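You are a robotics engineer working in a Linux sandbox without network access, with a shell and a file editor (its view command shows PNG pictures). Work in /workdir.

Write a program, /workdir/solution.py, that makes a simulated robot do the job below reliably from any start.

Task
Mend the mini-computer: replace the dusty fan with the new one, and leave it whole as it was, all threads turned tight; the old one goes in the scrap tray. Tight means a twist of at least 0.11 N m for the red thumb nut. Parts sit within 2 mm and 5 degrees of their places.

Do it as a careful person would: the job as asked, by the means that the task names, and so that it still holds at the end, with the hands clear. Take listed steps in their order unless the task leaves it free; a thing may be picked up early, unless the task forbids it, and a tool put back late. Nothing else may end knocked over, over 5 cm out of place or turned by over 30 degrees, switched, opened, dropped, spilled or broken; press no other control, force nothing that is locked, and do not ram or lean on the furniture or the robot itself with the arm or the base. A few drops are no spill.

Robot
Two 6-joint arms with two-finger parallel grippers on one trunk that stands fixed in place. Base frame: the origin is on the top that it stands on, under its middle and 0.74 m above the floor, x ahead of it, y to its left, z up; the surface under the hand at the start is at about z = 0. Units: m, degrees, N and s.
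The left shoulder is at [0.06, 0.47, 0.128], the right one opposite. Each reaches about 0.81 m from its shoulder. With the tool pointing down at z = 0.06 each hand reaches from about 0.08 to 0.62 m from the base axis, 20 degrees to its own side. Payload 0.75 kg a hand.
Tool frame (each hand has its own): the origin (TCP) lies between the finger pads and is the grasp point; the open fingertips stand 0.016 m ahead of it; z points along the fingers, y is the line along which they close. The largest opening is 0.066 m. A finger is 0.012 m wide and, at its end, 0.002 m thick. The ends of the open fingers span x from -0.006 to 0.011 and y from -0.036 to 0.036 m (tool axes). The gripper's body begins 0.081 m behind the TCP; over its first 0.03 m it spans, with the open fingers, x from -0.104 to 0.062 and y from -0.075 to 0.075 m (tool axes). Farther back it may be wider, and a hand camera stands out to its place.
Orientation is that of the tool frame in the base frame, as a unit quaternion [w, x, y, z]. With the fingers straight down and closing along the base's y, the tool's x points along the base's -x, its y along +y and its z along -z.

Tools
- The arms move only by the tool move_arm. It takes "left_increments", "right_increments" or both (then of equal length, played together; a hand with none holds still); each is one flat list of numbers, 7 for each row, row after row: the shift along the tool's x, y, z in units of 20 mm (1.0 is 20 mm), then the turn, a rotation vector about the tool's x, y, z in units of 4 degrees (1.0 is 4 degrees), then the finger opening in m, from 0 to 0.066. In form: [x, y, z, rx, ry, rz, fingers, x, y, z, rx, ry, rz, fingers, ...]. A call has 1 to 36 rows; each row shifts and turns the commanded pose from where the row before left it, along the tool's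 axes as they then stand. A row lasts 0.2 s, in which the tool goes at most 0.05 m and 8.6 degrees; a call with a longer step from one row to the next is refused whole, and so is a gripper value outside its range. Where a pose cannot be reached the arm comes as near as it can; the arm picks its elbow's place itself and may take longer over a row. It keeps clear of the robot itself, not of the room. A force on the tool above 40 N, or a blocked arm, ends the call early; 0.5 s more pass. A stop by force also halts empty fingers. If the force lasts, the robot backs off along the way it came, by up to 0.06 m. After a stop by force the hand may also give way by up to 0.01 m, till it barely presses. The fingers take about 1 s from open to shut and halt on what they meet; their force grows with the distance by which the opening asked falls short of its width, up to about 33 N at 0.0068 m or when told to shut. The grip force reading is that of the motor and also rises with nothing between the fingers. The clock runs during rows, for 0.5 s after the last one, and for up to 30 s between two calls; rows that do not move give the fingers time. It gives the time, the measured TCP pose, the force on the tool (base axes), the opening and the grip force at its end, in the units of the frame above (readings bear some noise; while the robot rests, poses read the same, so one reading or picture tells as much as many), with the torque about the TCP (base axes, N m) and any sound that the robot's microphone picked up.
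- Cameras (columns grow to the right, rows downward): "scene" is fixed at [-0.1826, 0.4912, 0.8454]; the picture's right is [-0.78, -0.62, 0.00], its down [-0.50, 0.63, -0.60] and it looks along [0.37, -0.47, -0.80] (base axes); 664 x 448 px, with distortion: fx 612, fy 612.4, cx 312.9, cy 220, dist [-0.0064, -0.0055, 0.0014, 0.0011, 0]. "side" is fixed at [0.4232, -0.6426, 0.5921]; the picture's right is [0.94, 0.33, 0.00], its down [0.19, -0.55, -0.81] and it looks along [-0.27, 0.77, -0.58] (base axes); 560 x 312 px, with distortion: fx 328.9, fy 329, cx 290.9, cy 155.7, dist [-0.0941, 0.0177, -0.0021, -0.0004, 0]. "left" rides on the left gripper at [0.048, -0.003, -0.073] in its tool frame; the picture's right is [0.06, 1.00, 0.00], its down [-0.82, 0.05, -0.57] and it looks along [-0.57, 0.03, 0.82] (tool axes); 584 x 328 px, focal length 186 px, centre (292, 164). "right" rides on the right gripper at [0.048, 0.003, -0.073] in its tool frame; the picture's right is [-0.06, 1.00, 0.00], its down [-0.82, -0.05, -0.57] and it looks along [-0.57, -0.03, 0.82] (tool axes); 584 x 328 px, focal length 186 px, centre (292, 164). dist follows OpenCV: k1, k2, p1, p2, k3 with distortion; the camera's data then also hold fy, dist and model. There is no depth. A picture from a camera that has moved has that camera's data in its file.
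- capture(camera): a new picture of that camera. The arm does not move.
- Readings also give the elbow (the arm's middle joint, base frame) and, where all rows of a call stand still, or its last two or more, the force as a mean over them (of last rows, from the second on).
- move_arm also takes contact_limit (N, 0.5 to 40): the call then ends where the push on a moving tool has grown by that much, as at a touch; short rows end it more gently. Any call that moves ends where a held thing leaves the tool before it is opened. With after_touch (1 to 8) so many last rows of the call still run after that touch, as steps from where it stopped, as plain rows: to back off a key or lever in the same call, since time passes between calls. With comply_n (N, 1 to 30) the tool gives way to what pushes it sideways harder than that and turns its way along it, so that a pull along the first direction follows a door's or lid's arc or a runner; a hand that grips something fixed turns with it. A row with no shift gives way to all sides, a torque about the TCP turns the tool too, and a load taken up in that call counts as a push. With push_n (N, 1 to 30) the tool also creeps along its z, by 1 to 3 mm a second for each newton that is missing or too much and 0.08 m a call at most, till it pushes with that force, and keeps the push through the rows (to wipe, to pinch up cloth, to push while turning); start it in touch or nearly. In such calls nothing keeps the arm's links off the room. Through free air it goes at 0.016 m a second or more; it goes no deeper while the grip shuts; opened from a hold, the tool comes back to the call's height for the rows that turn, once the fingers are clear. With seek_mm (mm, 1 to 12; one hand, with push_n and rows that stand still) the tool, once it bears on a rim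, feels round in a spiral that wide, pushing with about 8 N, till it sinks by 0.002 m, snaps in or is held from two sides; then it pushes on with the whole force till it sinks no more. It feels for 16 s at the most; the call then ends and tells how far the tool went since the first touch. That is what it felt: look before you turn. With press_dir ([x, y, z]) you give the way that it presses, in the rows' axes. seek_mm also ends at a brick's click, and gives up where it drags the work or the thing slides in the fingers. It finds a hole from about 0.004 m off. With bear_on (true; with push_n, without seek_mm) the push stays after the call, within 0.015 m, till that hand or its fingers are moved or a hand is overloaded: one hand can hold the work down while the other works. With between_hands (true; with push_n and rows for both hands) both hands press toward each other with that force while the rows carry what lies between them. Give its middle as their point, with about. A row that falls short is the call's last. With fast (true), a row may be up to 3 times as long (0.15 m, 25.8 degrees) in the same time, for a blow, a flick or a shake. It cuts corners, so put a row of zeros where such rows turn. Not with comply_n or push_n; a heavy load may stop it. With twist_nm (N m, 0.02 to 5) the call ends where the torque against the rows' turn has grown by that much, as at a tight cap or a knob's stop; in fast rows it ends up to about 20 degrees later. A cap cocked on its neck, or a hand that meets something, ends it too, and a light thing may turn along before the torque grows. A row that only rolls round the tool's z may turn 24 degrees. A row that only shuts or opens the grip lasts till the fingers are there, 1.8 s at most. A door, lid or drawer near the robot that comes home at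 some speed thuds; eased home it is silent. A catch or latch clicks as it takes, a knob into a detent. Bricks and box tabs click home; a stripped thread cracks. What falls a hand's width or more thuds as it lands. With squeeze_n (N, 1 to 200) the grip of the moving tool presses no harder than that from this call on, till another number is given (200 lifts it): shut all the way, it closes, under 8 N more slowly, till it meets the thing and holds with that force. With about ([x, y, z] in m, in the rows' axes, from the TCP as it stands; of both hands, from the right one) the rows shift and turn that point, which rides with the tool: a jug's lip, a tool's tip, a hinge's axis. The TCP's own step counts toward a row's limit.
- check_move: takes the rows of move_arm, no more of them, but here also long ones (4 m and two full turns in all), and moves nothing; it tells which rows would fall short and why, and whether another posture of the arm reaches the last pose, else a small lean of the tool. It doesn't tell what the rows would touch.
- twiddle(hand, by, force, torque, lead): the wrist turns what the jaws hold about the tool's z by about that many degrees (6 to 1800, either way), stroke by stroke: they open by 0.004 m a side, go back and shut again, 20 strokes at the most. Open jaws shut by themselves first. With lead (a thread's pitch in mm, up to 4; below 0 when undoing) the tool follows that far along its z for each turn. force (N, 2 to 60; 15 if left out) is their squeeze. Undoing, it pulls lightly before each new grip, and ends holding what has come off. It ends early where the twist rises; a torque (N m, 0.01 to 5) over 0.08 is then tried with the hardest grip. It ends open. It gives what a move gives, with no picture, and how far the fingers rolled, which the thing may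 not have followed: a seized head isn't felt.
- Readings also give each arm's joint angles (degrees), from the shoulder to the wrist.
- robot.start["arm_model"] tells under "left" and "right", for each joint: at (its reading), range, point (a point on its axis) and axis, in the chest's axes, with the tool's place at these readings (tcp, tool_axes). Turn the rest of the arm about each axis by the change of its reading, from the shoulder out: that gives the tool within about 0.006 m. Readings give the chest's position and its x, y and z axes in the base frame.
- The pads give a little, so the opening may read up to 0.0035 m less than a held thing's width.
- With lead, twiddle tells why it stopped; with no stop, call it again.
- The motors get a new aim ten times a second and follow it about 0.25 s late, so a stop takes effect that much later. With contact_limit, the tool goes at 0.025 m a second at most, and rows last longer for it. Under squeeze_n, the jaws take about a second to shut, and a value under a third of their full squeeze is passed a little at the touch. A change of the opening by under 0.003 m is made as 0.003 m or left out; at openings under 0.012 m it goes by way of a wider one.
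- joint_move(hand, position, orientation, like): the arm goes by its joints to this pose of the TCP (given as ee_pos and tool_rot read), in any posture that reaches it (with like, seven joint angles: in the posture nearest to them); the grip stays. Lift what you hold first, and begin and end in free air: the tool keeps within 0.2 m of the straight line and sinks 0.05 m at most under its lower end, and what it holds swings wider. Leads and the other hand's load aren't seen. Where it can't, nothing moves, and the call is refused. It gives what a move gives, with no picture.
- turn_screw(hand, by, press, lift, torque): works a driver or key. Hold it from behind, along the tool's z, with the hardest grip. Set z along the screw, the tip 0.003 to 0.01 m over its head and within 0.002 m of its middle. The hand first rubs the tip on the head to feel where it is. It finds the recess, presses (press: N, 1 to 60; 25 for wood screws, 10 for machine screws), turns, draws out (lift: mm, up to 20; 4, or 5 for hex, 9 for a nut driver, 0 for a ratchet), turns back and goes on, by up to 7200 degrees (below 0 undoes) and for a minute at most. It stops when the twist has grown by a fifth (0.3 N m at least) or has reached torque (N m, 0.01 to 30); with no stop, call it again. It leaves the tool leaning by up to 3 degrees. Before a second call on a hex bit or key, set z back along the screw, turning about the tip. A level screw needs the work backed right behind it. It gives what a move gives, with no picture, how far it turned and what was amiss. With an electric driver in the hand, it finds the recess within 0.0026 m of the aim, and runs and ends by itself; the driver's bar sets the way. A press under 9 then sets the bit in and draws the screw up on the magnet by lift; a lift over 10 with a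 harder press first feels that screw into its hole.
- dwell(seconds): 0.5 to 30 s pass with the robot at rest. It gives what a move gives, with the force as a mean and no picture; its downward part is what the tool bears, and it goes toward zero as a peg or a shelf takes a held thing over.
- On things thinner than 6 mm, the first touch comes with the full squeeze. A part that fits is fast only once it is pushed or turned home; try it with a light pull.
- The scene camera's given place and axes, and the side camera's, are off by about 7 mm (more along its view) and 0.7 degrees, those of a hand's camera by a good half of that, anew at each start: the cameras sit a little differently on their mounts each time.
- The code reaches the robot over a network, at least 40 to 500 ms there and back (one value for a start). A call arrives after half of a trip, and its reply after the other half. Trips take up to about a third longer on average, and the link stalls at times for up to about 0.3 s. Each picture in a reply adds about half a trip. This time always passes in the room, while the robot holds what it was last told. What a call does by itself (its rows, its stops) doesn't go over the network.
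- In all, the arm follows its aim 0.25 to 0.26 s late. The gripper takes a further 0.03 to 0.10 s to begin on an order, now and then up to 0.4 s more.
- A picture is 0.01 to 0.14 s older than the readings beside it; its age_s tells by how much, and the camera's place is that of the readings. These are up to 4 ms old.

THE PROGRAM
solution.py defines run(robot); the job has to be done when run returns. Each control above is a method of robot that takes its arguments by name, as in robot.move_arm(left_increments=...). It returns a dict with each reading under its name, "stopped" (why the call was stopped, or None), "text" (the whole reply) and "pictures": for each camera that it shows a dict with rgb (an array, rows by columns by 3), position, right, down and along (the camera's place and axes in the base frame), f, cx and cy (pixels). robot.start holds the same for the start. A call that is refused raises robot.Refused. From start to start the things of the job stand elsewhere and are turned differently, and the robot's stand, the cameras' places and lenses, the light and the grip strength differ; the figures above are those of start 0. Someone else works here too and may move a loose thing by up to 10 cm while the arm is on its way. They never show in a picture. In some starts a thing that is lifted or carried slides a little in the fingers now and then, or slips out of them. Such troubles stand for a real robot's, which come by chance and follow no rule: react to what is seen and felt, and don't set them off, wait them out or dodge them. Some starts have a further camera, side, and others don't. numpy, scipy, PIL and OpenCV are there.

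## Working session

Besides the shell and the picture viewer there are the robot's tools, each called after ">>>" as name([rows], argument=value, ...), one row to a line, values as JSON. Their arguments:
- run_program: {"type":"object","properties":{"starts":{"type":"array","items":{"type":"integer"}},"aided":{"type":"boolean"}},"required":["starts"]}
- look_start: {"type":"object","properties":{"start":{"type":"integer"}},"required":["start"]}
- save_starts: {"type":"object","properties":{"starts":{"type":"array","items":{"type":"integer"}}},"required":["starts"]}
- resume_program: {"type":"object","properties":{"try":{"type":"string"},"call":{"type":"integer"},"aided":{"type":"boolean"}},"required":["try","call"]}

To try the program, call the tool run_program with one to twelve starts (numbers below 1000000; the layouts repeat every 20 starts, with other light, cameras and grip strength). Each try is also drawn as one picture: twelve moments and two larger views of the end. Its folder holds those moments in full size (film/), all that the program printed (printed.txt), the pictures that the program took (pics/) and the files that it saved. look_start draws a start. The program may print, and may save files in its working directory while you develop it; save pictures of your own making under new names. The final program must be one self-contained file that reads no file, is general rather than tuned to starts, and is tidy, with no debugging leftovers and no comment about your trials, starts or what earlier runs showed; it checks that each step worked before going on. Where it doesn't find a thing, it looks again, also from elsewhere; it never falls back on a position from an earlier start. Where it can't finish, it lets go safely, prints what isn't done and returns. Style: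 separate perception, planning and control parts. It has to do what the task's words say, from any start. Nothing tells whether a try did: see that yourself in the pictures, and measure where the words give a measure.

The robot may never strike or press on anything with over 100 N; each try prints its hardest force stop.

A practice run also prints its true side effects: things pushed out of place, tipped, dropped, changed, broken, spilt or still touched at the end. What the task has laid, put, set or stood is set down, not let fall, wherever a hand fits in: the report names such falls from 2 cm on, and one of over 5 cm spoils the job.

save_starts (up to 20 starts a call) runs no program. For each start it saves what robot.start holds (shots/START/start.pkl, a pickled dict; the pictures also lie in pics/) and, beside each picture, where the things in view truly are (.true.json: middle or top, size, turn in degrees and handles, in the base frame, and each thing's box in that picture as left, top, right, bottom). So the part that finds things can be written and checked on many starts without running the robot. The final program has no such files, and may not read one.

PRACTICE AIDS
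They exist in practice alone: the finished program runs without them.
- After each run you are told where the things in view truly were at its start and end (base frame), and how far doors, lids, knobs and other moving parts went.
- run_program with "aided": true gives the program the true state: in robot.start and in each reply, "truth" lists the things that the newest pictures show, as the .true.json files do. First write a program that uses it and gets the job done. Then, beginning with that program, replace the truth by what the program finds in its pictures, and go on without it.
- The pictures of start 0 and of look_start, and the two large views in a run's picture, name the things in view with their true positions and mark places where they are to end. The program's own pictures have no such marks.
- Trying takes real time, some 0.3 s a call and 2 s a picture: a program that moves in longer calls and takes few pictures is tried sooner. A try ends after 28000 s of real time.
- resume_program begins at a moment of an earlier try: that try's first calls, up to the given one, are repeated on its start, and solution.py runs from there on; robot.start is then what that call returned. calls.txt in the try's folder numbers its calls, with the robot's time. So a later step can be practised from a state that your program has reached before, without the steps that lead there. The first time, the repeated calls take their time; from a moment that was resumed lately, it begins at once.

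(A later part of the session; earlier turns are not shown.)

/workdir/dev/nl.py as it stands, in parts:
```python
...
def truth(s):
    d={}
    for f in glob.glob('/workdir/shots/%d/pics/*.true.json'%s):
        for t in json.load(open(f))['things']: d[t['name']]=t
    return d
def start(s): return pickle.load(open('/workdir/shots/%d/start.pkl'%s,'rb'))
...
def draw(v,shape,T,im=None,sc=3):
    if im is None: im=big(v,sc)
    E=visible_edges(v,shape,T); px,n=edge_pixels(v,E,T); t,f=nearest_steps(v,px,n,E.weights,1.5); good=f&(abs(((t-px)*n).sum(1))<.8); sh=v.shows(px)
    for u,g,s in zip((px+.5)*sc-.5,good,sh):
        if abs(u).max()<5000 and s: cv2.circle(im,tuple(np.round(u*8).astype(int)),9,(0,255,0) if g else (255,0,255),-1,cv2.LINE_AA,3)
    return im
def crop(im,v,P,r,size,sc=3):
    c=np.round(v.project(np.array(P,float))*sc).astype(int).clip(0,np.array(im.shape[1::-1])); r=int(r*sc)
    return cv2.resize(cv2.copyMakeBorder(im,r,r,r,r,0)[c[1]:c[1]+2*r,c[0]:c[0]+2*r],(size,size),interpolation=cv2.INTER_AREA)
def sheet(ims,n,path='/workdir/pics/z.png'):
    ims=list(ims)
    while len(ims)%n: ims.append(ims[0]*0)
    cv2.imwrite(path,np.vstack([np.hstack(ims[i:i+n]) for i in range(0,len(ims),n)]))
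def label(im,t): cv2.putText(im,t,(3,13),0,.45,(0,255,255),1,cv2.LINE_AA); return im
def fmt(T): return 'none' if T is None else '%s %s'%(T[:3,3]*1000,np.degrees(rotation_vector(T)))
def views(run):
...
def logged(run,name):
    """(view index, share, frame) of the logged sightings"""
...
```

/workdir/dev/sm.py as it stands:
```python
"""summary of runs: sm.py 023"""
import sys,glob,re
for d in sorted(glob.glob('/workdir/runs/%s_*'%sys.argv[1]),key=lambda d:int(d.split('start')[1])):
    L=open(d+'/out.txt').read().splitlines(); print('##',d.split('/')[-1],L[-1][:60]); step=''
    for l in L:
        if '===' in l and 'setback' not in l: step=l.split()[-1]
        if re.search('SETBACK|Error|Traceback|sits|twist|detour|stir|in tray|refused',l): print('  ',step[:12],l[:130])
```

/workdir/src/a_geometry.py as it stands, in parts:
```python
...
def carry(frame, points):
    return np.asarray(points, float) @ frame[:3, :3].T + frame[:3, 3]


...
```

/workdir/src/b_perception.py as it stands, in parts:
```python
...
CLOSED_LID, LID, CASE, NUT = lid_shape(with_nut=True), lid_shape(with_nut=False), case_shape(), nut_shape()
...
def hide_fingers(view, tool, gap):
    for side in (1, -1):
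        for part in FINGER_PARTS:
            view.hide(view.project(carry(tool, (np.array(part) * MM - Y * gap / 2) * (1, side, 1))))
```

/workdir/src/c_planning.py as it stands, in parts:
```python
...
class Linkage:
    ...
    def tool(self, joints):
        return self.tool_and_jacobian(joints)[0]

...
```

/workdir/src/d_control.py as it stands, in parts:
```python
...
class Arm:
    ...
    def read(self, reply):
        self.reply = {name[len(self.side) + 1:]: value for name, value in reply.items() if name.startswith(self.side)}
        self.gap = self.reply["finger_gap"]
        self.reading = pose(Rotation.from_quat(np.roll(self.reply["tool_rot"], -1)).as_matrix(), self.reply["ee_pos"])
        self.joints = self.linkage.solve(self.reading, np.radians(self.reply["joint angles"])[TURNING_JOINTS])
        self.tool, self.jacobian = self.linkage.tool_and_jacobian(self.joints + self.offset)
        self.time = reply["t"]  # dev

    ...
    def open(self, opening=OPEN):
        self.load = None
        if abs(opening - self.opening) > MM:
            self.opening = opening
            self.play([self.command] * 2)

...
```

```bash
cd /workdir; python3 dev/sm.py 023; for s in 5 8 9 11; do echo "#### $s"; sed -n '/=== put_nut_on/,/=== tighten_nut\|SETBACK/p' runs/023_start$s/out.txt | cut -c1-190 | tail -32; done
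```

```text
## 023_start5 299 575 end; real 522.07
   scrap_old_fa 143 267 in tray <1.1 3.0 4.6 y89.9 t0.6,0.1>
   fit_new_fan 189 364 sits new fan <0.1 -0.4 -0.3 y-0.1 t0.3,-0.1>
   put_lid_on 232 444 sits lid <-0.4 -0.9 0.3 y0.1 t-0.4,-0.2>
   put_nut_on 272 529 SETBACK the thumb nut is not on its stud
   put_nut_on 277 540 SETBACK the thumb nut is not where it was
   put_nut_on 285 553 SETBACK the thumb nut is not where it was
   put_nut_on 292 564 SETBACK the thumb nut is not where it was
   put_nut_on 299 575 SETBACK the thumb nut is not where it was
## 023_start7 229 390 end; real 368.91
   scrap_old_fa 132 236 SETBACK the right arm stopped short: stopped in row 13 (right hand): the arm was blocked (upper arm on something outside);
   scrap_old_fa 134 238 SETBACK the right arm stopped short: stopped in row 6 (right hand): the arm was blocked (upper arm on something outside); 
   scrap_old_fa 169 294 SETBACK the right arm stopped short: stopped in row 9 (right hand): the arm was blocked; the commanded pose is now the mea
   scrap_old_fa 199 342 SETBACK the right arm stopped short: stopped in row 10 (right hand): the arm was blocked (upper arm on something outside);
   scrap_old_fa 229 390 SETBACK the right arm stopped short: stopped in row 9 (right hand): the arm was blocked (upper arm on something outside); 
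## 023_start8 415 775 end; real 654.67
   scrap_old_fa 166 302 SETBACK the left arm stopped short: stopped in row 8 (left hand): the held thing left the tool; the commanded pose is now 
   scrap_old_fa 205 366 in tray <2.0 2.5 5.4 y-89.8 t0.3,-0.1>
   fit_new_fan 254 464 sits new fan <0.7 0.4 -0.1 y0.3 t-0.1,0.4>
   put_lid_on 306 559 sits lid <-0.6 0.4 0.6 y-0.0 t-0.1,-0.4>
   put_nut_on 352 654 SETBACK the thumb nut is not on its stud
   put_nut_on 357 665 SETBACK the thumb nut is not where it was
   put_nut_on 372 694 SETBACK the thumb nut is not where it was
   put_nut_on 396 738 SETBACK the thumb nut is not where it was
   put_nut_on 415 775 SETBACK the thumb nut is not where it was
## 023_start9 532 960 end; real 898.84
   scrap_old_fa 197 347 in tray <3.1 2.1 4.2 y-89.8 t-0.2,-0.2>
   fit_new_fan 247 437 sits new fan <0.4 0.2 0.2 y-0.7 t-0.5,1.0>
   put_lid_on 289 522 stir 1.00 [378.03  56.94  71.96] lean 1.27
   put_lid_on 290 530 stir 2.00 [378.04  56.95  71.85] lean 1.09
   put_lid_on 294 536 sits lid <1.1 0.2 3.0 y0.2 t-2.5,-0.1>
   put_lid_on 294 536 SETBACK the lid does not sit properly
   put_lid_on 370 669 stir 1.00 [378.55  57.86  69.07] lean 0.51
   put_lid_on 376 676 sits lid <0.4 0.2 0.5 y-0.1 t0.0,-0.2>
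   put_nut_on 456 825 stir 1.50 [364.93  13.36  78.12] lean 1.04
   put_nut_on 457 833 stir 2.50 [365.03  13.06  77.81] lean 0.81
   tighten_nut 528 951 twist 0.16 idle 0.02
## 023_start10 132 255 end; real 243.01
   take_lid_off 118 236 detour <145.0 305.0 0.0 y0.0 t0.0,0.0>
   take_lid_off 120 240 SETBACK the left arm stopped short: stopped in row 5 (left hand): the arm was blocked (upper arm on something outside); th
   take_lid_off 121 240 detour <190.0 310.0 0.0 y0.0 t0.0,0.0>
   take_lid_off 123 243 SETBACK the left arm stopped short: stopped in row 4 (left hand): the arm was blocked (upper arm on something outside); th
   take_lid_off 124 244 detour <190.0 310.0 0.0 y0.0 t0.0,0.0>
   take_lid_off 126 247 SETBACK the left arm stopped short: stopped in row 4 (left hand): the arm was blocked (upper arm on something outside); th
   take_lid_off 127 248 detour <190.0 310.0 0.0 y0.0 t0.0,0.0>
   take_lid_off 129 251 SETBACK the left arm stopped short: stopped in row 4 (left hand): the arm was blocked (upper arm on something outside); th
   take_lid_off 130 252 detour <190.0 310.0 0.0 y0.0 t0.0,0.0>
   take_lid_off 132 255 SETBACK the left arm stopped short: stopped in row 4 (left hand): the arm was blocked (upper arm on something outside); th
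## 023_start11 522 836 end; real 789.50
   take_nut_off 123 208 detour <410.0 245.0 0.0 y0.0 t0.0,0.0>
   take_lid_off 139 234 detour <405.0 225.0 0.0 y0.0 t0.0,0.0>
   scrap_old_fa 208 343 in tray <0.5 -1.9 3.3 y-90.2 t0.1,-0.2>
   fit_new_fan 268 442 sits new fan <0.6 0.0 -0.2 y0.1 t0.3,0.5>
   put_lid_on 321 544 sits lid <0.0 0.6 0.2 y0.0 t0.1,-0.1>
   put_nut_on 329 553 detour <405.0 225.0 0.0 y0.0 t0.0,0.0>
   put_nut_on 348 584 detour <405.0 225.0 0.0 y0.0 t0.0,0.0>
   tighten_nut 456 758 SETBACK the left arm stopped short: stopped in row 1 (left hand): the held thing left the tool; the commanded pose is now 
   tighten_nut 502 812 twist 0.14 idle 0.03
   tighten_nut 517 826 twist 0.22 idle 0.03
#### 5
243 467 r go 1 [ 250.91 -229.86  128.98] err [ 1.93  0.06 -3.13 -0.44  0.15  0.12] cj [-0.33 -1.2  -0.47  0.09  0.18 -0.45]
244 467 see thumb nut 0.85 46 <244.2 -231.8 7.5 y-0.0 t-0.0,-0.0> v54
246 471 r go 2 [ 244.16 -231.79   78.98] err [ 0.3   0.17  0.28 -0.11  0.24 -0.04] cj [-0.44  0.02 -0.05  0.23 -0.45 -0.95]
247 471 see thumb nut 0.91 48 <244.0 -233.3 7.5 y-1.2 t0.0,-0.0> v55
248 474 r go 1 [ 243.99 -233.27   53.97] err [ 0.86  0.31  2.15 -0.2   0.19 -0.11] cj [-0.51  0.38 -0.59  0.27  0.34 -0.98]
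249 474 see thumb nut 0.83 45 <243.8 -234.1 7.5 y-1.2 t0.0,-0.0> v56
251 479 r go 1 [ 243.76 -234.06   28.98] err [ 0.59  0.06  0.58  0.06 -0.43  0.38] cj [-0.08  0.2  -0.49 -0.22  0.11 -0.59]
253 481 shut 17.80 33.00 [ 243.28 -234.28   28.24]
254 484 r go 1 [ 243.28 -234.28   48.24] err [ 0.19  1.22  2.17  0.54 -0.12 -0.01] cj [-0.34 -1.58 -1.11  0.08  0.23 -0.8 ]
255 486 r go 1 [ 243.09 -235.49  103.82] err [ 0.37  0.47  0.34 -0.09 -0.09 -0.05] cj [-0.31 -1.49 -1.28  0.12  0.33 -0.78]
256 486 held thumb nut 0.62 25 <0.9 0.0 20.8 y-0.4 t0.2,-0.2>
257 493 r go 1 [ 223.36 -107.09  113.77] err [-1.09  0.01  1.34  0.18 -0.22  0.1 ] cj [ 0.13 -0.12 -1.1  -0.05  0.21 -0.63]
258 493 held thumb nut 0.83 38 <-8.8 -0.5 35.1 y-0.4 t0.3,-0.1>
258 493 see lid 0.99 207 <200.3 -74.4 26.9 y-53.9 t-0.0,0.2> v58
259 495 r go 1 [ 230.42 -100.59  113.11] err [-0.3   1.25  0.12 -0.16 -0.07  0.04] cj [-0.14  0.12 -1.47 -0.19  0.46 -0.46]
260 495 held thumb nut 0.96 43 <-8.7 -0.3 35.1 y-0.4 t0.3,-0.1>
260 495 see lid 0.99 178 <200.3 -73.7 27.1 y-53.8 t0.2,0.2> v59
261 497 r go 1 [ 230.28 -100.21   98.09] err [-0.37 -0.79  0.13 -0.14  0.28 -0.1 ] cj [ 0.04  0.11 -0.5   0.02  0.38 -0.67]
262 497 held thumb nut 0.82 36 <-8.4 -0.1 35.0 y-0.4 t0.4,-0.0>
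262 497 see lid 0.98 158 <201.0 -74.1 27.2 y-53.8 t-0.0,-0.0> v60
262 497 r aim 0 miss [-0.15 -0.25  0.01] turn 0.00 cj [ 0.04  0.11 -0.5   0.02  0.38 -0.67]
263 503 r aim 1 miss [ 1.85  0.48 -0.06] turn 0.15 cj [-0.05 -0.27 -0.54 -0.15  0.19 -0.68]
264 508 r aim 2 miss [-0.19  0.65 -0.02] turn 0.13 cj [-0.05 -0.28 -0.65 -0.03  0.19 -0.86]
265 514 r aim 3 miss [-0.69 -0.58  0.03] turn -0.24 cj [-0.16 -0.42 -0.55  0.26  0.26 -0.82]
266 520 r aim 4 miss [ 0.98 -0.09 -0.02] turn 0.13 cj [-0.06 -0.47 -0.51 -0.15  0.14 -0.72]
266 520 seated at 88.99
267 522 sink [ 230.07 -100.3    89.43] to 90.49 lean 0.00 [-2.2, -4.5, 1.7]
268 523 sink [ 230.05 -100.8    85.45] to 87.99 lean 0.00 [-1.9, -5.6, 0.1]
268 523 placed <40.9 -1.3 50.6 y-80.2 t-1.0,-0.9>
272 529 see lid 0.98 147 <200.7 -74.1 26.8 y-54.0 t-0.1,0.1> v61
272 529 nut 0.13 <38.0 11.5 66.2 y0.0 t0.0,-0.0>
272 529 SETBACK the thumb nut is not on its stud
#### 8
317 582 r go 1 [192.17  61.53 121.53] err [-4.14 -0.89 -1.14  0.28  0.17  0.1 ] cj [ 0.12 -0.91  0.26  0.27 -0.41 -0.37]
318 582 see thumb nut 0.83 45 <191.0 61.3 0.0 y-120.3 t-0.0,0.0> v58
320 587 r go 2 [191.    61.32  71.53] err [-0.04 -0.18 -0.66  0.31 -0.29 -0.15] cj [ 0.19 -0.69  0.05  0.43 -0.25 -0.77]
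321 587 see thumb nut 0.75 40 <191.3 61.1 0.1 y-119.4 t-0.0,0.0> v59
322 590 r go 1 [191.3   61.07  46.56] err [ 1.   -0.33 -1.69 -0.65  0.09 -0.26] cj [ 0.07 -0.84  0.22  0.3  -0.31 -0.43]
323 590 see thumb nut 0.87 46 <190.5 56.9 7.4 y0.0 t-0.0,-0.0> v60
330 602 r go 5 [190.49  56.92  28.87] err [-2.18  0.74 -0.26 -0.26 -0.11 -0.35] cj [ 0.19 -0.67 -0.65  0.41 -0.02 -0.39]
332 604 shut 17.50 33.10 [192.66  56.7   29.86]
333 607 r go 1 [192.66  56.7   49.86] err [ 0.19 -0.97  0.96  0.96 -0.39  0.01] cj [ 0.15 -0.73 -0.66  0.26  0.23 -0.51]
334 609 r go 1 [192.47  57.68 105.58] err [ 1.07 -0.24  5.07  0.6  -0.49 -0.22] cj [ 0.24 -2.96 -0.22  0.09 -0.14 -0.28]
335 609 held thumb nut 0.61 27 <-9.2 -0.2 36.8 y0.4 t0.2,0.3>
336 612 r go 1 [191.41  57.92 119.88] err [-0.58 -0.17 -0.32  0.12 -0.16  0.18] cj [ 0.23 -2.47 -1.07  0.13  0.45 -0.48]
337 617 r go 1 [323.27 -41.49 129.75] err [ 0.58  0.6  -5.65 -0.62  0.39  0.34] cj [-0.02 -2.   -0.65  0.14  0.24 -0.75]
338 617 held thumb nut 0.57 26 <-8.9 -0.5 36.8 y0.4 t0.2,0.2>
338 617 see lid 0.99 193 <323.1 -7.6 27.3 y-101.6 t-0.0,0.3> v62
340 621 r go 2 [322.69 -41.18 114.75] err [ 0.47 -0.14 -1.09  0.06  0.19 -0.29] cj [ 0.12  0.4  -1.02  0.33  0.35 -0.77]
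341 621 held thumb nut 0.61 28 <-8.9 -0.5 36.8 y0.4 t0.3,0.2>
341 621 see lid 1.00 175 <323.9 -7.7 27.2 y-101.6 t-0.2,0.3> v63
342 623 r go 1 [323.4  -41.    99.74] err [ 0.23  0.06 -0.35 -0.16  0.06  0.32] cj [-0.02 -0.12  0.21  0.38 -0.69 -0.6 ]
343 623 held thumb nut 0.67 31 <-9.0 -0.6 36.7 y0.4 t0.4,0.1>
343 623 see lid 1.00 170 <324.4 -7.3 27.2 y-101.7 t0.0,0.0> v64
343 623 r aim 0 miss [ 0.69  0.51 -0.03] turn 0.00 cj [-0.02 -0.12  0.21  0.38 -0.69 -0.6 ]
344 629 r aim 1 miss [ 1.51  1.78 -0.11] turn 0.06 cj [-0.02 -0.38 -0.61  0.27  0.15 -0.73]
345 634 r aim 2 miss [-0.03  0.59 -0.01] turn -0.02 cj [ 0.08 -0.35 -0.83  0.13  0.27 -0.58]
346 640 r aim 3 miss [ 0.2   0.72 -0.03] turn 0.08 cj [ 0.06 -0.45 -0.74  0.23 -0.01 -0.7 ]
347 646 r aim 4 miss [-0.68 -0.67  0.04] turn -0.04 cj [ 0.11 -0.59 -0.38  0.17 -0.16 -0.6 ]
347 646 seated at 90.72
348 647 sink [324.48 -40.92  87.67] to 92.22 lean 0.00 [-1.8, -4.8, 1.5]
348 647 placed <39.7 0.7 51.0 y-39.1 t-0.3,0.0>
352 654 see lid 1.00 136 <324.4 -7.2 27.1 y-101.7 t-0.0,-0.1> v65
352 654 nut 0.13 <40.0 0.0 56.4 y0.0 t0.0,-0.0>
352 654 SETBACK the thumb nut is not on its stud
#### 9
429 769 see thumb nut 0.89 47 <146.6 -71.5 0.1 y-0.1 t-0.0,-0.0> v86
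436 781 l go 5 [146.58 -71.44  21.6 ] err [-0.03 -0.06 -0.63  0.32 -0.19  0.18] cj [-0.09 -2.6  -1.18  0.01  0.56  0.14]
438 783 shut 18.80 33.60 [146.8  -71.78  22.35]
439 786 l go 1 [146.8  -71.78  42.35] err [ 0.3   1.56  0.18 -0.99 -0.26  0.06] cj [-0.04 -0.63 -0.83 -0.01  0.48  0.2 ]
440 788 l go 1 [146.5  -73.34 105.36] err [-0.01  0.3   1.69 -1.26 -0.23 -0.21] cj [ 0.03  0.03 -2.02  0.12  1.12 -0.13]
441 788 held thumb nut 0.81 35 <1.9 0.0 22.3 y-0.1 t-0.1,0.6>
442 796 l go 1 [365.11  13.74 115.27] err [-0.68  0.63 -4.06 -0.38 -0.39  0.18] cj [-0.11 -0.15 -1.57  0.01  0.65  0.11]
443 796 held thumb nut 0.79 33 <1.9 -0.1 22.3 y-0.1 t-0.1,0.6>
443 796 see lid 0.99 214 <377.8 49.6 27.3 y-108.2 t-0.1,0.0> v88
444 798 l go 1 [364.86  13.31 100.28] err [-1.31  0.2   2.16 -0.47 -0.47 -0.21] cj [-0.07 -0.1  -1.11  0.25  0.76 -0.03]
445 798 held thumb nut 0.81 34 <1.8 -0.2 22.3 y-0.1 t-0.1,0.6>
445 798 see lid 0.99 200 <378.1 49.8 26.9 y-108.2 t-0.1,-0.1> v89
446 799 l go 1 [364.99  13.47  85.28] err [-0.8   0.03  0.36 -0.55 -0.49 -0.03] cj [-0.09 -0.1  -0.93  0.41  0.7  -0.25]
447 799 held thumb nut 0.77 33 <1.9 -0.1 22.3 y-0.1 t-0.1,0.6>
447 799 see lid 0.97 179 <378.0 50.2 26.9 y-108.3 t-0.0,-0.0> v90
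447 799 l aim 0 miss [-0.34 -0.31 -0.  ] turn 0.00 cj [-0.09 -0.1  -0.93  0.41  0.7  -0.25]
448 805 l aim 1 miss [ 0.76 -0.66 -0.03] turn 0.18 cj [-0.06 -0.63 -0.98  0.09  0.47  0.06]
449 811 l aim 2 miss [0.21 0.21 0.  ] turn -0.22 cj [-0.08 -0.78 -0.95  0.05  0.47 -0.17]
449 811 seated at 76.32
450 812 sink [364.82  13.48  78.3 ] to 77.82 lean 0.09 [-5.9, 8.5, 0.8]
451 813 sink [364.92  13.48  78.27] to 77.82 lean 0.00 [-12.2, 18.6, -1.6]
452 814 sink [364.92  13.48  78.27] to 77.82 lean 0.26 [3.7, -7.3, 11.0]
453 815 sink [364.92  13.48  78.28] to 77.82 lean 0.63 [7.9, -11.8, 16.5]
454 816 sink [364.92  13.48  78.28] to 77.82 lean 0.89 [-7.5, 9.6, 8.4]
455 817 sink [365.02  13.38  78.18] to 77.82 lean 1.10 [7.1, -11.1, 19.1]
456 825 stir 1.50 [364.93  13.36  78.12] lean 1.04
457 833 stir 2.50 [365.03  13.06  77.81] lean 0.81
458 834 sink [364.83  13.36  77.71] to 75.32 lean 1.34 [3.7, -5.0, 18.5]
458 834 placed <40.1 -0.4 55.4 y-148.2 t-1.3,0.8>
462 840 see lid 0.99 176 <376.6 51.1 27.2 y-109.4 t-0.1,-0.0> v91
462 840 nut 0.80 <40.0 0.0 53.7 y-0.0 t-0.0,0.0>
462 840 === tighten_nut
#### 11
346 581 l go 1 [479.22 326.07  38.66] err [ 2.06 -0.5   3.8  -0.37 -0.63 -0.01] cj [ 0.06 -3.3   0.45  0.34  0.03  0.74]
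347 584 l go 1 [477.17 326.57 101.71] err [-0.08 -0.12  4.74 -0.21 -0.47  0.06] cj [-0.04 -3.51  0.44  0.41  0.14  0.52]
348 584 held thumb nut 0.86 37 <-2.1 0.0 18.6 y-0.3 t0.3,-0.6>
348 584 detour <405.0 225.0 0.0 y0.0 t0.0,0.0>
349 587 l go 1 [405.   225.   111.59] err [ 3.42 -2.97  2.82 -0.04 -0.4  -0.23] cj [ 0.35 -2.47 -0.76  0.19  0.56  0.93]
350 591 l go 1 [356.29  31.07 111.59] err [ 4.14 -4.54  1.05 -0.51 -0.55  0.07] cj [ 0.32 -0.41 -1.33  0.03  0.7   0.99]
351 591 held thumb nut 0.79 33 <-1.8 0.2 18.6 y-0.3 t0.3,-0.5>
351 591 see lid 0.89 51 <345.2 71.6 27.1 y-74.5 t0.3,-0.7> v65
353 594 l go 2 [355.44  31.34  96.61] err [ 0.25  0.97 -0.34 -0.26  0.16 -0.13] cj [ 0.13 -0.68 -0.9   0.03  0.41  0.8 ]
354 594 held thumb nut 0.79 33 <-1.8 0.2 18.6 y-0.3 t0.3,-0.4>
354 594 see lid 0.92 42 <343.5 71.0 27.1 y-74.6 t0.3,-0.3> v66
355 596 l go 1 [354.4   30.52  81.62] err [ 0.13  0.35 -1.75  0.23  0.11  0.27] cj [ 0.15 -0.77 -0.34 -0.08  0.1   0.82]
356 596 held thumb nut 0.81 34 <-1.9 0.1 18.6 y-0.3 t0.4,-0.4>
356 596 see lid 0.75 34 <342.8 70.3 26.7 y-74.5 t-0.1,0.0> v67
356 596 l aim 0 miss [ 0.24 -0.74  0.  ] turn 0.00 cj [ 0.15 -0.77 -0.34 -0.08  0.1   0.82]
357 602 l aim 1 miss [ 0.83 -0.61 -0.  ] turn 0.16 cj [ 0.14 -0.81 -0.76 -0.11  0.45  0.87]
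358 608 l aim 2 miss [-0.76 -0.6   0.  ] turn -0.09 cj [ 0.15 -0.8  -0.97  0.12  0.65  0.75]
359 613 l aim 3 miss [-0.42  0.98 -0.01] turn -0.10 cj [ 0.21 -0.95 -0.84 -0.06  0.8   0.75]
360 618 l aim 4 miss [ 0.62 -0.18 -0.  ] turn 0.15 cj [ 0.18 -0.92 -0.97 -0.11  0.8   0.89]
360 618 seated at 72.63
361 619 sink [353.86  30.13  78.54] to 74.13 lean 0.15 [1.6, -2.7, 5.0]
362 621 sink [353.66  30.03  76.61] to 74.13 lean 0.30 [-1.9, 3.5, 3.0]
363 622 sink [353.86  30.23  76.31] to 74.13 lean 0.73 [1.2, -1.3, 7.5]
364 623 sink [354.66  30.74  73.2 ] to 74.13 lean 0.88 [-0.6, 2.7, 9.4]
365 624 sink [354.66  30.63  73.16] to 71.63 lean 0.00 [-5.3, 7.6, 9.6]
366 625 sink [354.66  30.53  73.16] to 71.63 lean 0.36 [-6.4, 9.8, 13.5]
367 626 sink [354.65  30.33  72.87] to 71.63 lean 0.78 [-1.8, 1.6, 18.6]
368 628 sink [354.75  30.33  72.67] to 71.63 lean 1.11 [-6.9, 10.3, 15.7]
368 628 placed <40.0 0.6 54.1 y178.5 t-0.0,0.4>
372 633 see lid 0.99 132 <343.0 69.5 26.7 y-74.0 t-0.1,0.2> v68
372 633 nut 0.89 <39.9 0.1 53.8 y0.0 t-0.0,-0.0>
372 633 === tighten_nut
```

```bash
cd /workdir; cat > dev/t30.py <<'E'
exec(open('/workdir/dev/nl.py').read())
ims=[]
for run,ids in (('023_start5',(54,55,56,57,58,60)),('023_start8',(58,59,60,61,62,64))):
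    V=views(run); L={i:(s,T) for i,s,T in logged(run,'thumb nut')}
    for i in ids:
        v=V[i]; v.hidden[:]=0; hide_fingers(v,v.tool,v.gap)
        t=[t for n,t in v.truth.items() if 'nut' in n]
        print(run,i,t and {k:t[0][k] for k in t[0] if k not in('box',)}, fmt(v.tool))
        T=L[i][1] if i in L else v.tool@v.load[1]
        im=draw(v,NUT,T,sc=5)
        ims.append(label(crop(im,v,carry(T,[0,0,.01]),45,330,sc=5),'%s v%d'%(run[-6:],i)))
sheet(ims,6)
E
python3 dev/t30.py
```

```text
023_start5 54 {'name': 'red thumb nut', 'centre': [0.241, -0.22, 0.008], 'size': [0.02, 0.02, 0.016], 'yaw': -27.0, 'tilt': 0, 'foot_top_z': [0.0, 0.016]} [ 248.97 -229.92  132.11] [-89.64 155.68   0.46]
023_start5 55 {'name': 'red thumb nut', 'centre': [0.241, -0.22, 0.008], 'size': [0.02, 0.02, 0.016], 'yaw': -27.0, 'tilt': 0, 'foot_top_z': [0.0, 0.016]} [ 243.87 -231.96   78.7 ] [-89.91 155.64  -0.05]
023_start5 56 {'name': 'red thumb nut', 'centre': [0.241, -0.22, 0.008], 'size': [0.02, 0.02, 0.016], 'yaw': -27.0, 'tilt': 0, 'foot_top_z': [0.0, 0.016]} [ 243.13 -233.58   51.82] [-89.99 155.58   0.12]
023_start5 57 {'name': 'red thumb nut', 'centre': [0.24, -0.222, 0.084], 'size': [0.02, 0.02, 0.016], 'yaw': -27.0, 'tilt': 1, 'foot_top_z': [0.076, 0.092]} [ 242.72 -235.96  103.49] [  89.53 -156.12   -0.2 ]
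023_start5 58 {'name': 'red thumb nut', 'centre': [0.213, -0.1, 0.093], 'size': [0.02, 0.02, 0.016], 'yaw': 138.0, 'tilt': 1, 'foot_top_z': [0.085, 0.101]} [ 224.45 -107.1   112.43] [165.85  69.45  -0.06]
023_start5 60 {'name': 'red thumb nut', 'centre': [0.219, -0.092, 0.078], 'size': [0.02, 0.02, 0.016], 'yaw': 139.0, 'tilt': 1, 'foot_top_z': [0.07, 0.086]} [230.65 -99.42  97.96] [165.59  69.94   0.89]
023_start8 58 {'name': 'red thumb nut', 'centre': [0.21, 0.053, 0.008], 'size': [0.02, 0.02, 0.016], 'yaw': -92.0, 'tilt': 0, 'foot_top_z': [0.0, 0.016]} [196.31  62.42 122.66] [ 126.83 -127.61    0.5 ]
023_start8 59 {'name': 'red thumb nut', 'centre': [0.21, 0.053, 0.008], 'size': [0.02, 0.02, 0.016], 'yaw': -92.0, 'tilt': 0, 'foot_top_z': [0.0, 0.016]} [191.04  61.49  72.19] [ 126.87 -127.08    0.02]
023_start8 60 {'name': 'red thumb nut', 'centre': [0.21, 0.053, 0.008], 'size': [0.02, 0.02, 0.016], 'yaw': -92.0, 'tilt': 0, 'foot_top_z': [0.0, 0.016]} [190.3   61.4   48.25] [-126.92  126.91    0.61]
023_start8 61 {'name': 'red thumb nut', 'centre': [0.21, 0.055, 0.079], 'size': [0.02, 0.02, 0.016], 'yaw': -87.0, 'tilt': 2, 'foot_top_z': [0.071, 0.088]} [191.41  57.92 100.52] [ 127.09 -126.38    0.12]
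023_start8 62 {'name': 'red thumb nut', 'centre': [0.336, -0.055, 0.114], 'size': [0.02, 0.02, 0.016], 'yaw': 42.0, 'tilt': 2, 'foot_top_z': [0.105, 0.122]} [322.69 -42.09 135.4 ] [-169.3   -60.62   -0.6 ]
023_start8 64 {'name': 'red thumb nut', 'centre': [0.336, -0.055, 0.078], 'size': [0.02, 0.02, 0.016], 'yaw': 42.0, 'tilt': 2, 'foot_top_z': [0.07, 0.087]} [323.18 -41.06 100.09] [169.23  60.76   0.1 ]
```

View /workdir/pics/z.png

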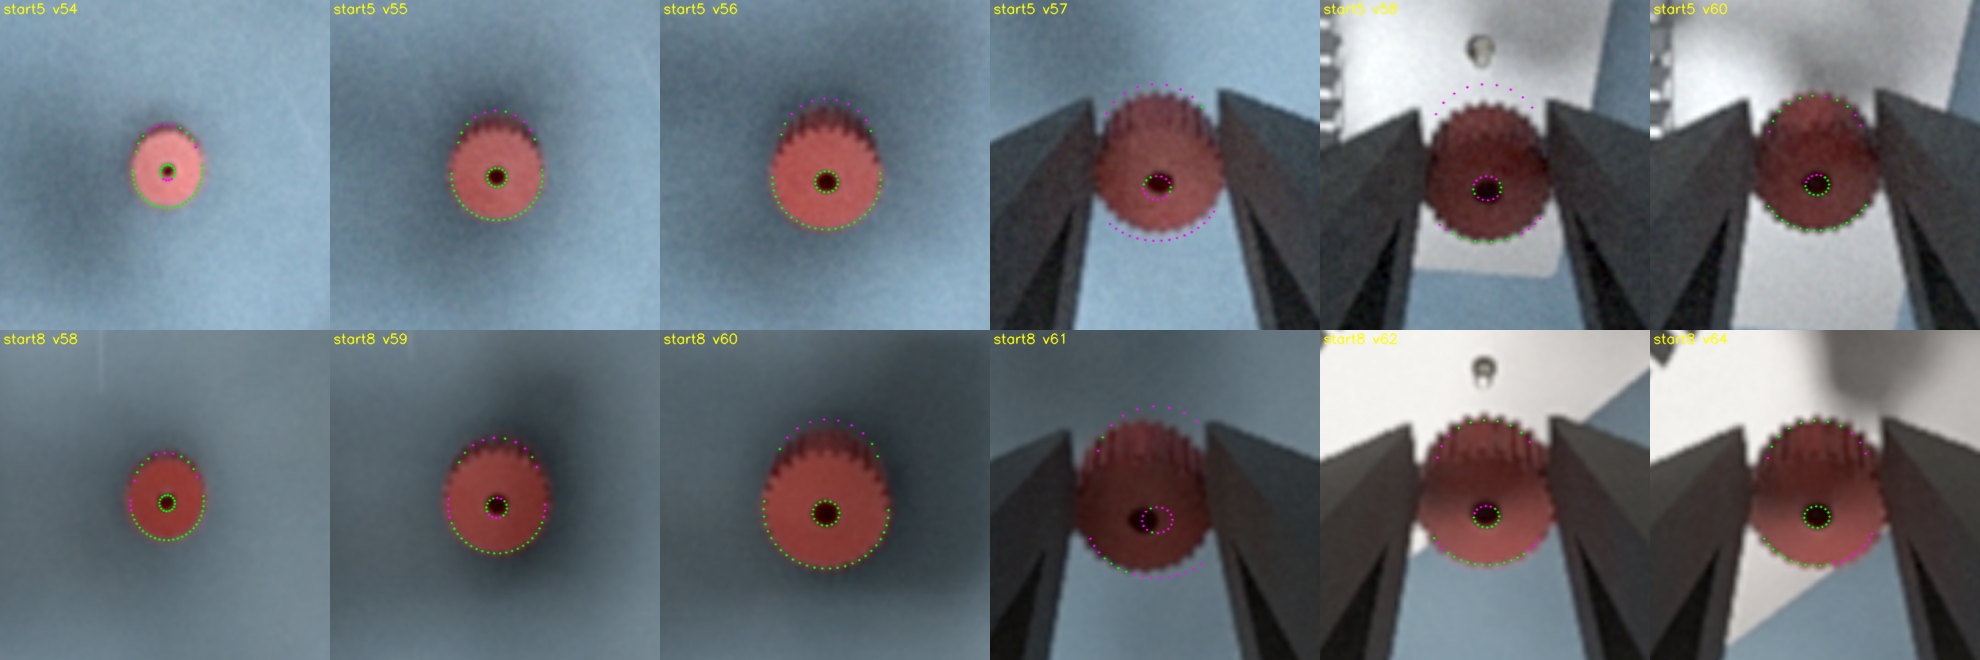

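```bash
cd /workdir; ls runs/023_start7 runs/023_start7/film | head -50; grep -n -B4 -A1 SETBACK runs/023_start7/out.txt | head -24 | cut -c1-420; grep -n -B4 -A1 SETBACK runs/023_start10/out.txt | head -14 | cut -c1-420; python3 - <<'E'
import pickle
s=pickle.load(open('/workdir/shots/7/start.pkl','rb')); print(s['arm_model']['right']); print(s['text'][:1500])
E
```

```text
runs/023_start7:
calls.txt
ck_lay_new_fan_ready.pkl
ck_scrap_old_fan.pkl
ck_setback132.pkl
ck_setback134.pkl
ck_setback169.pkl
ck_setback199.pkl
ck_setback229.pkl
ck_survey.pkl
ck_take_lid_off.pkl
ck_take_nut_off.pkl
film
film.png
out.txt
pics
printed.txt
solution.py
views.pkl

runs/023_start7/film:
00_0s.png
01_28s.png
02_44s.png
03_69s.png
04_92s.png
05_115s.png
06_147s.png
07_177s.png
08_218s.png
09_276s.png
10_325s.png
11_390s.png
101-128 229 r go 1 [189.81   0.87  62.81] err [ 0.02  0.08  1.29  0.15 -0.07  0.01] cj [ 0.04 -2.58 -0.86 -0.37  0.2   0.46]
102-129 232 r go 1 [189.79   0.79 102.98] err [-0.22 -0.22 -0.51 -0.05 -0.14  0.32] cj [ 0.22 -2.6  -0.72 -0.23  0.1   0.25]
103-130 232 held dusty fan 0.76 84 <-0.7 -0.0 19.6 y-0.5 t0.0,-0.0>
104-131 235 t: 235.1 | right joints allow a turn about the tool's z of: [110.0, -240.0] | the right upper arm leant on something, up to 40 N | hardest press of base, trunk or arm so far: 39 N | stops so far: 1 | stopped in row 13 (right hand): the arm was blocked (upper arm on something outside); the commanded pose is now the measured one
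105:132 236 SETBACK the right arm stopped short: stopped in row 13 (right hand): the arm was blocked (upper arm on something outside); the commanded pose is now the measured one
106-132 236 === setback132
107-133 238 t: 237.6 | right joints allow a turn about the tool's z of: [110.0, -240.0] | the right upper arm leant on something, up to 43 N | hardest press of base, trunk or arm so far: 43 N | stops so far: 2 | stopped in row 6 (right hand): the arm was blocked (upper arm on something outside); the commanded pose is now the measured one
108:134 238 SETBACK the right arm stopped short: stopped in row 6 (right hand): the arm was blocked (upper arm on something outside); the commanded pose is now the measured one
109-134 238 === setback134
--
132-165 288 r go 1 [ 162.78 -187.85   39.47] err [ 0.48  0.19  1.58  0.14 -0.27  0.05] cj [ 0.03 -1.73 -0.69 -0.01  0.16 -0.2 ]
133-166 291 r go 1 [ 162.3  -188.04  101.98] err [-0.83  0.42  0.34  0.03  0.18 -0.22] cj [-0.12 -1.72 -0.77  0.18  0.26 -0.01]
134-167 291 held dusty fan 0.86 97 <0.2 0.0 19.6 y-0.2 t-1.2,-0.2>
135-168 293 t: 293.4 | right joints allow a turn about the tool's z of: [110.0, -240.0] | the right upper arm leant on something, up to 20 N | hardest press of base, trunk or arm so far: 43 N | stops so far: 3 | stopped in row 9 (right hand): the arm was blocked; the commanded pose is now the measured one
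136:169 294 SETBACK the right arm stopped short: stopped in row 9 (right hand): the arm was blocked; the commanded pose is now the measured one
137-169 294 === setback169
--
160-195 336 r go 1 [ 169.36 -199.44   41.61] err [-0.   -0.44  1.16  0.16 -0.39  0.26] cj [ 0.18 -1.65 -0.91 -0.32  0.43  0.45]
161-196 338 r go 1 [ 169.36 -199.    104.11] err [ 0.88  0.13 -0.46 -0.05 -0.08  0.02] cj [ 0.11 -1.52 -0.95 -0.19  0.36  0.38]
162-197 338 held dusty fan 0.91 104 <-0.8 -0.1 21.8 y-0.4 t0.1,-0.3>
163-198 341 t: 341.1 | right joints allow a turn about the tool's z of: [100.0, -240.0] | the right upper arm leant on something, up to 44 N | hardest press of base, trunk or arm so far: 43 N | stops so far: 4 | stopped in row 10 (right hand): the arm was blocked (upper arm on something outside); the commanded pose is now the measured one
164:199 342 SETBACK the right arm stopped short: stopped in row 10 (right hand): the arm was blocked (upper arm on something outside); the commanded pose is now the measured one
165-199 342 === setback199
--
89-117 230 r go 1 [ 100.2 -119.2  102. ] err [-0.18 -0.1  -0.44  0.08  0.25 -0.05] cj [-0.42 -2.5  -0.13  0.2  -0.08 -0.85]
90-118 236 r go 1 [ 250. -400.  220.] err [ 4.58  2.12  1.96  0.12  0.13 -0.13] cj [-0.44  0.61 -1.2   0.1   0.02 -0.51]
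91-118 236 detour <145.0 305.0 0.0 y0.0 t0.0,0.0>
92-119 238 t: 238.5 | left joints allow a turn about the tool's z of: [170.0, -170.0] | the left upper arm leant on something, up to 70 N | hardest press of base, trunk or arm so far: 68 N | stops so far: 1 | stopped in row 5 (left hand): the arm was blocked (upper arm on something outside); the commanded pose is now the measured one
93:120 240 SETBACK the left arm stopped short: stopped in row 5 (left hand): the arm was blocked (upper arm on something outside); the commanded pose is now the measured one
94-120 240 === setback120
95-121 240 hand for lid [ 13.63 -90.    34.5  -90.  ] [ 13.63 -90.    34.5  -90.  ]
96-121 240 detour <190.0 310.0 0.0 y0.0 t0.0,0.0>
97-122 242 t: 242.3 | left joints allow a turn about the tool's z of: [170.0, -170.0] | the left upper arm leant on something, up to 46 N | hardest press of base, trunk or arm so far: 68 N | stops so far: 2 | stopped in row 4 (left hand): the arm was blocked (upper arm on something outside); the commanded pose is now the measured one
98:123 243 SETBACK the left arm stopped short: stopped in row 4 (left hand): the arm was blocked (upper arm on something outside); the commanded pose is now the measured one
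99-123 243 === setback123
100-124 244 hand for lid [ 13.63 -90.    34.5  -90.  ] [ 13.63 -90.    34.5  -90.  ]
101-124 244 detour <190.0 310.0 0.0 y0.0 t0.0,0.0>
102-125 246 t: 246.2 | left joints allow a turn about the tool's z of: [170.0, -170.0] | the left upper arm leant on something, up to 47 N | hardest press of base, trunk or arm so far: 68 N | stops so far: 3 | stopped in row 4 (left hand): the arm was blocked (upper arm on something outside); the commanded pose is now the measured one
{'at': [60.25, 16.59, 0.0, 59.31, 0.03, 104.87, 60.03], 'range': [[-175.0, 175.0], [-104.0, 70.0], [0.0, 0.0], [2.0, 178.0], [-175.0, 175.0], [-105.0, 126.0], [-175.0, 175.0]], 'point': [[0.06, -0.47, -0.048], [0.06, -0.47, 0.0], [0.06, -0.47, 0.0], [0.1308, -0.3461, 0.2706], [0.2271, -0.1777, 0.3193], [0.2752, -0.0935, 0.3436], [0.2744, -0.0947, 0.2389]], 'axis': [[0.0, 0.0, 1.0], [-0.8682, 0.4962, 0.0], [0.0, 0.0, 0.0], [-0.8682, 0.4962, 0.0], [0.4812, 0.8421, 0.2436], [-0.8683, 0.496, 0.0005], [-0.0071, -0.0114, -0.9999]], 'slides': [False, False, False, False, False, False, False], 'tcp': [0.2738, -0.0957, 0.1439], 'tool_axes': [[-1.0, -0.0032, 0.0064], [-0.0032, 0.9999, -0.0114], [-0.0063, -0.0114, -0.9999]]}
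t: 0.0
left_ee_pos: [0.3538, 0.2237, 0.2173]
left_tool_rot: [-0.005, 0.0, 1.0, 0.004]
left_contact_force: [-0.7, -0.2, -0.3]
left_moment: [-0.01, 0.01, -0.02]
left_finger_gap: 0.066
left_finger_force: 0.1
left_joint angles: [40.0, 5.1, 0.0, 85.7, 0.0, 89.9, 39.9]
left_elbow: [0.1261, 0.4151, 0.4221]
right_ee_pos: [0.2738, -0.0954, 0.2718]
right_tool_rot: [-0.004, -0.002, 1.0, -0.006]
right_contact_force: [-0.4, 0.3, -0.5]
right_moment: [-0.01, -0.02, 0.0]
right_finger_gap: 0.066
right_finger_force: 0.0
right_joint angles: [60.3, 16.6, 0.0, 59.3, 0.0, 104.9, 60.0]
right_elbow: [0.1308, -0.3461, 0.399]
chest position: [-0.0002, 0.0001, 0.128]
chest axes: [[1.0, 0.0004, 0.0], [-0.0004, 1.0, 0.0], [0.0, 0.0, 1.0]]
```

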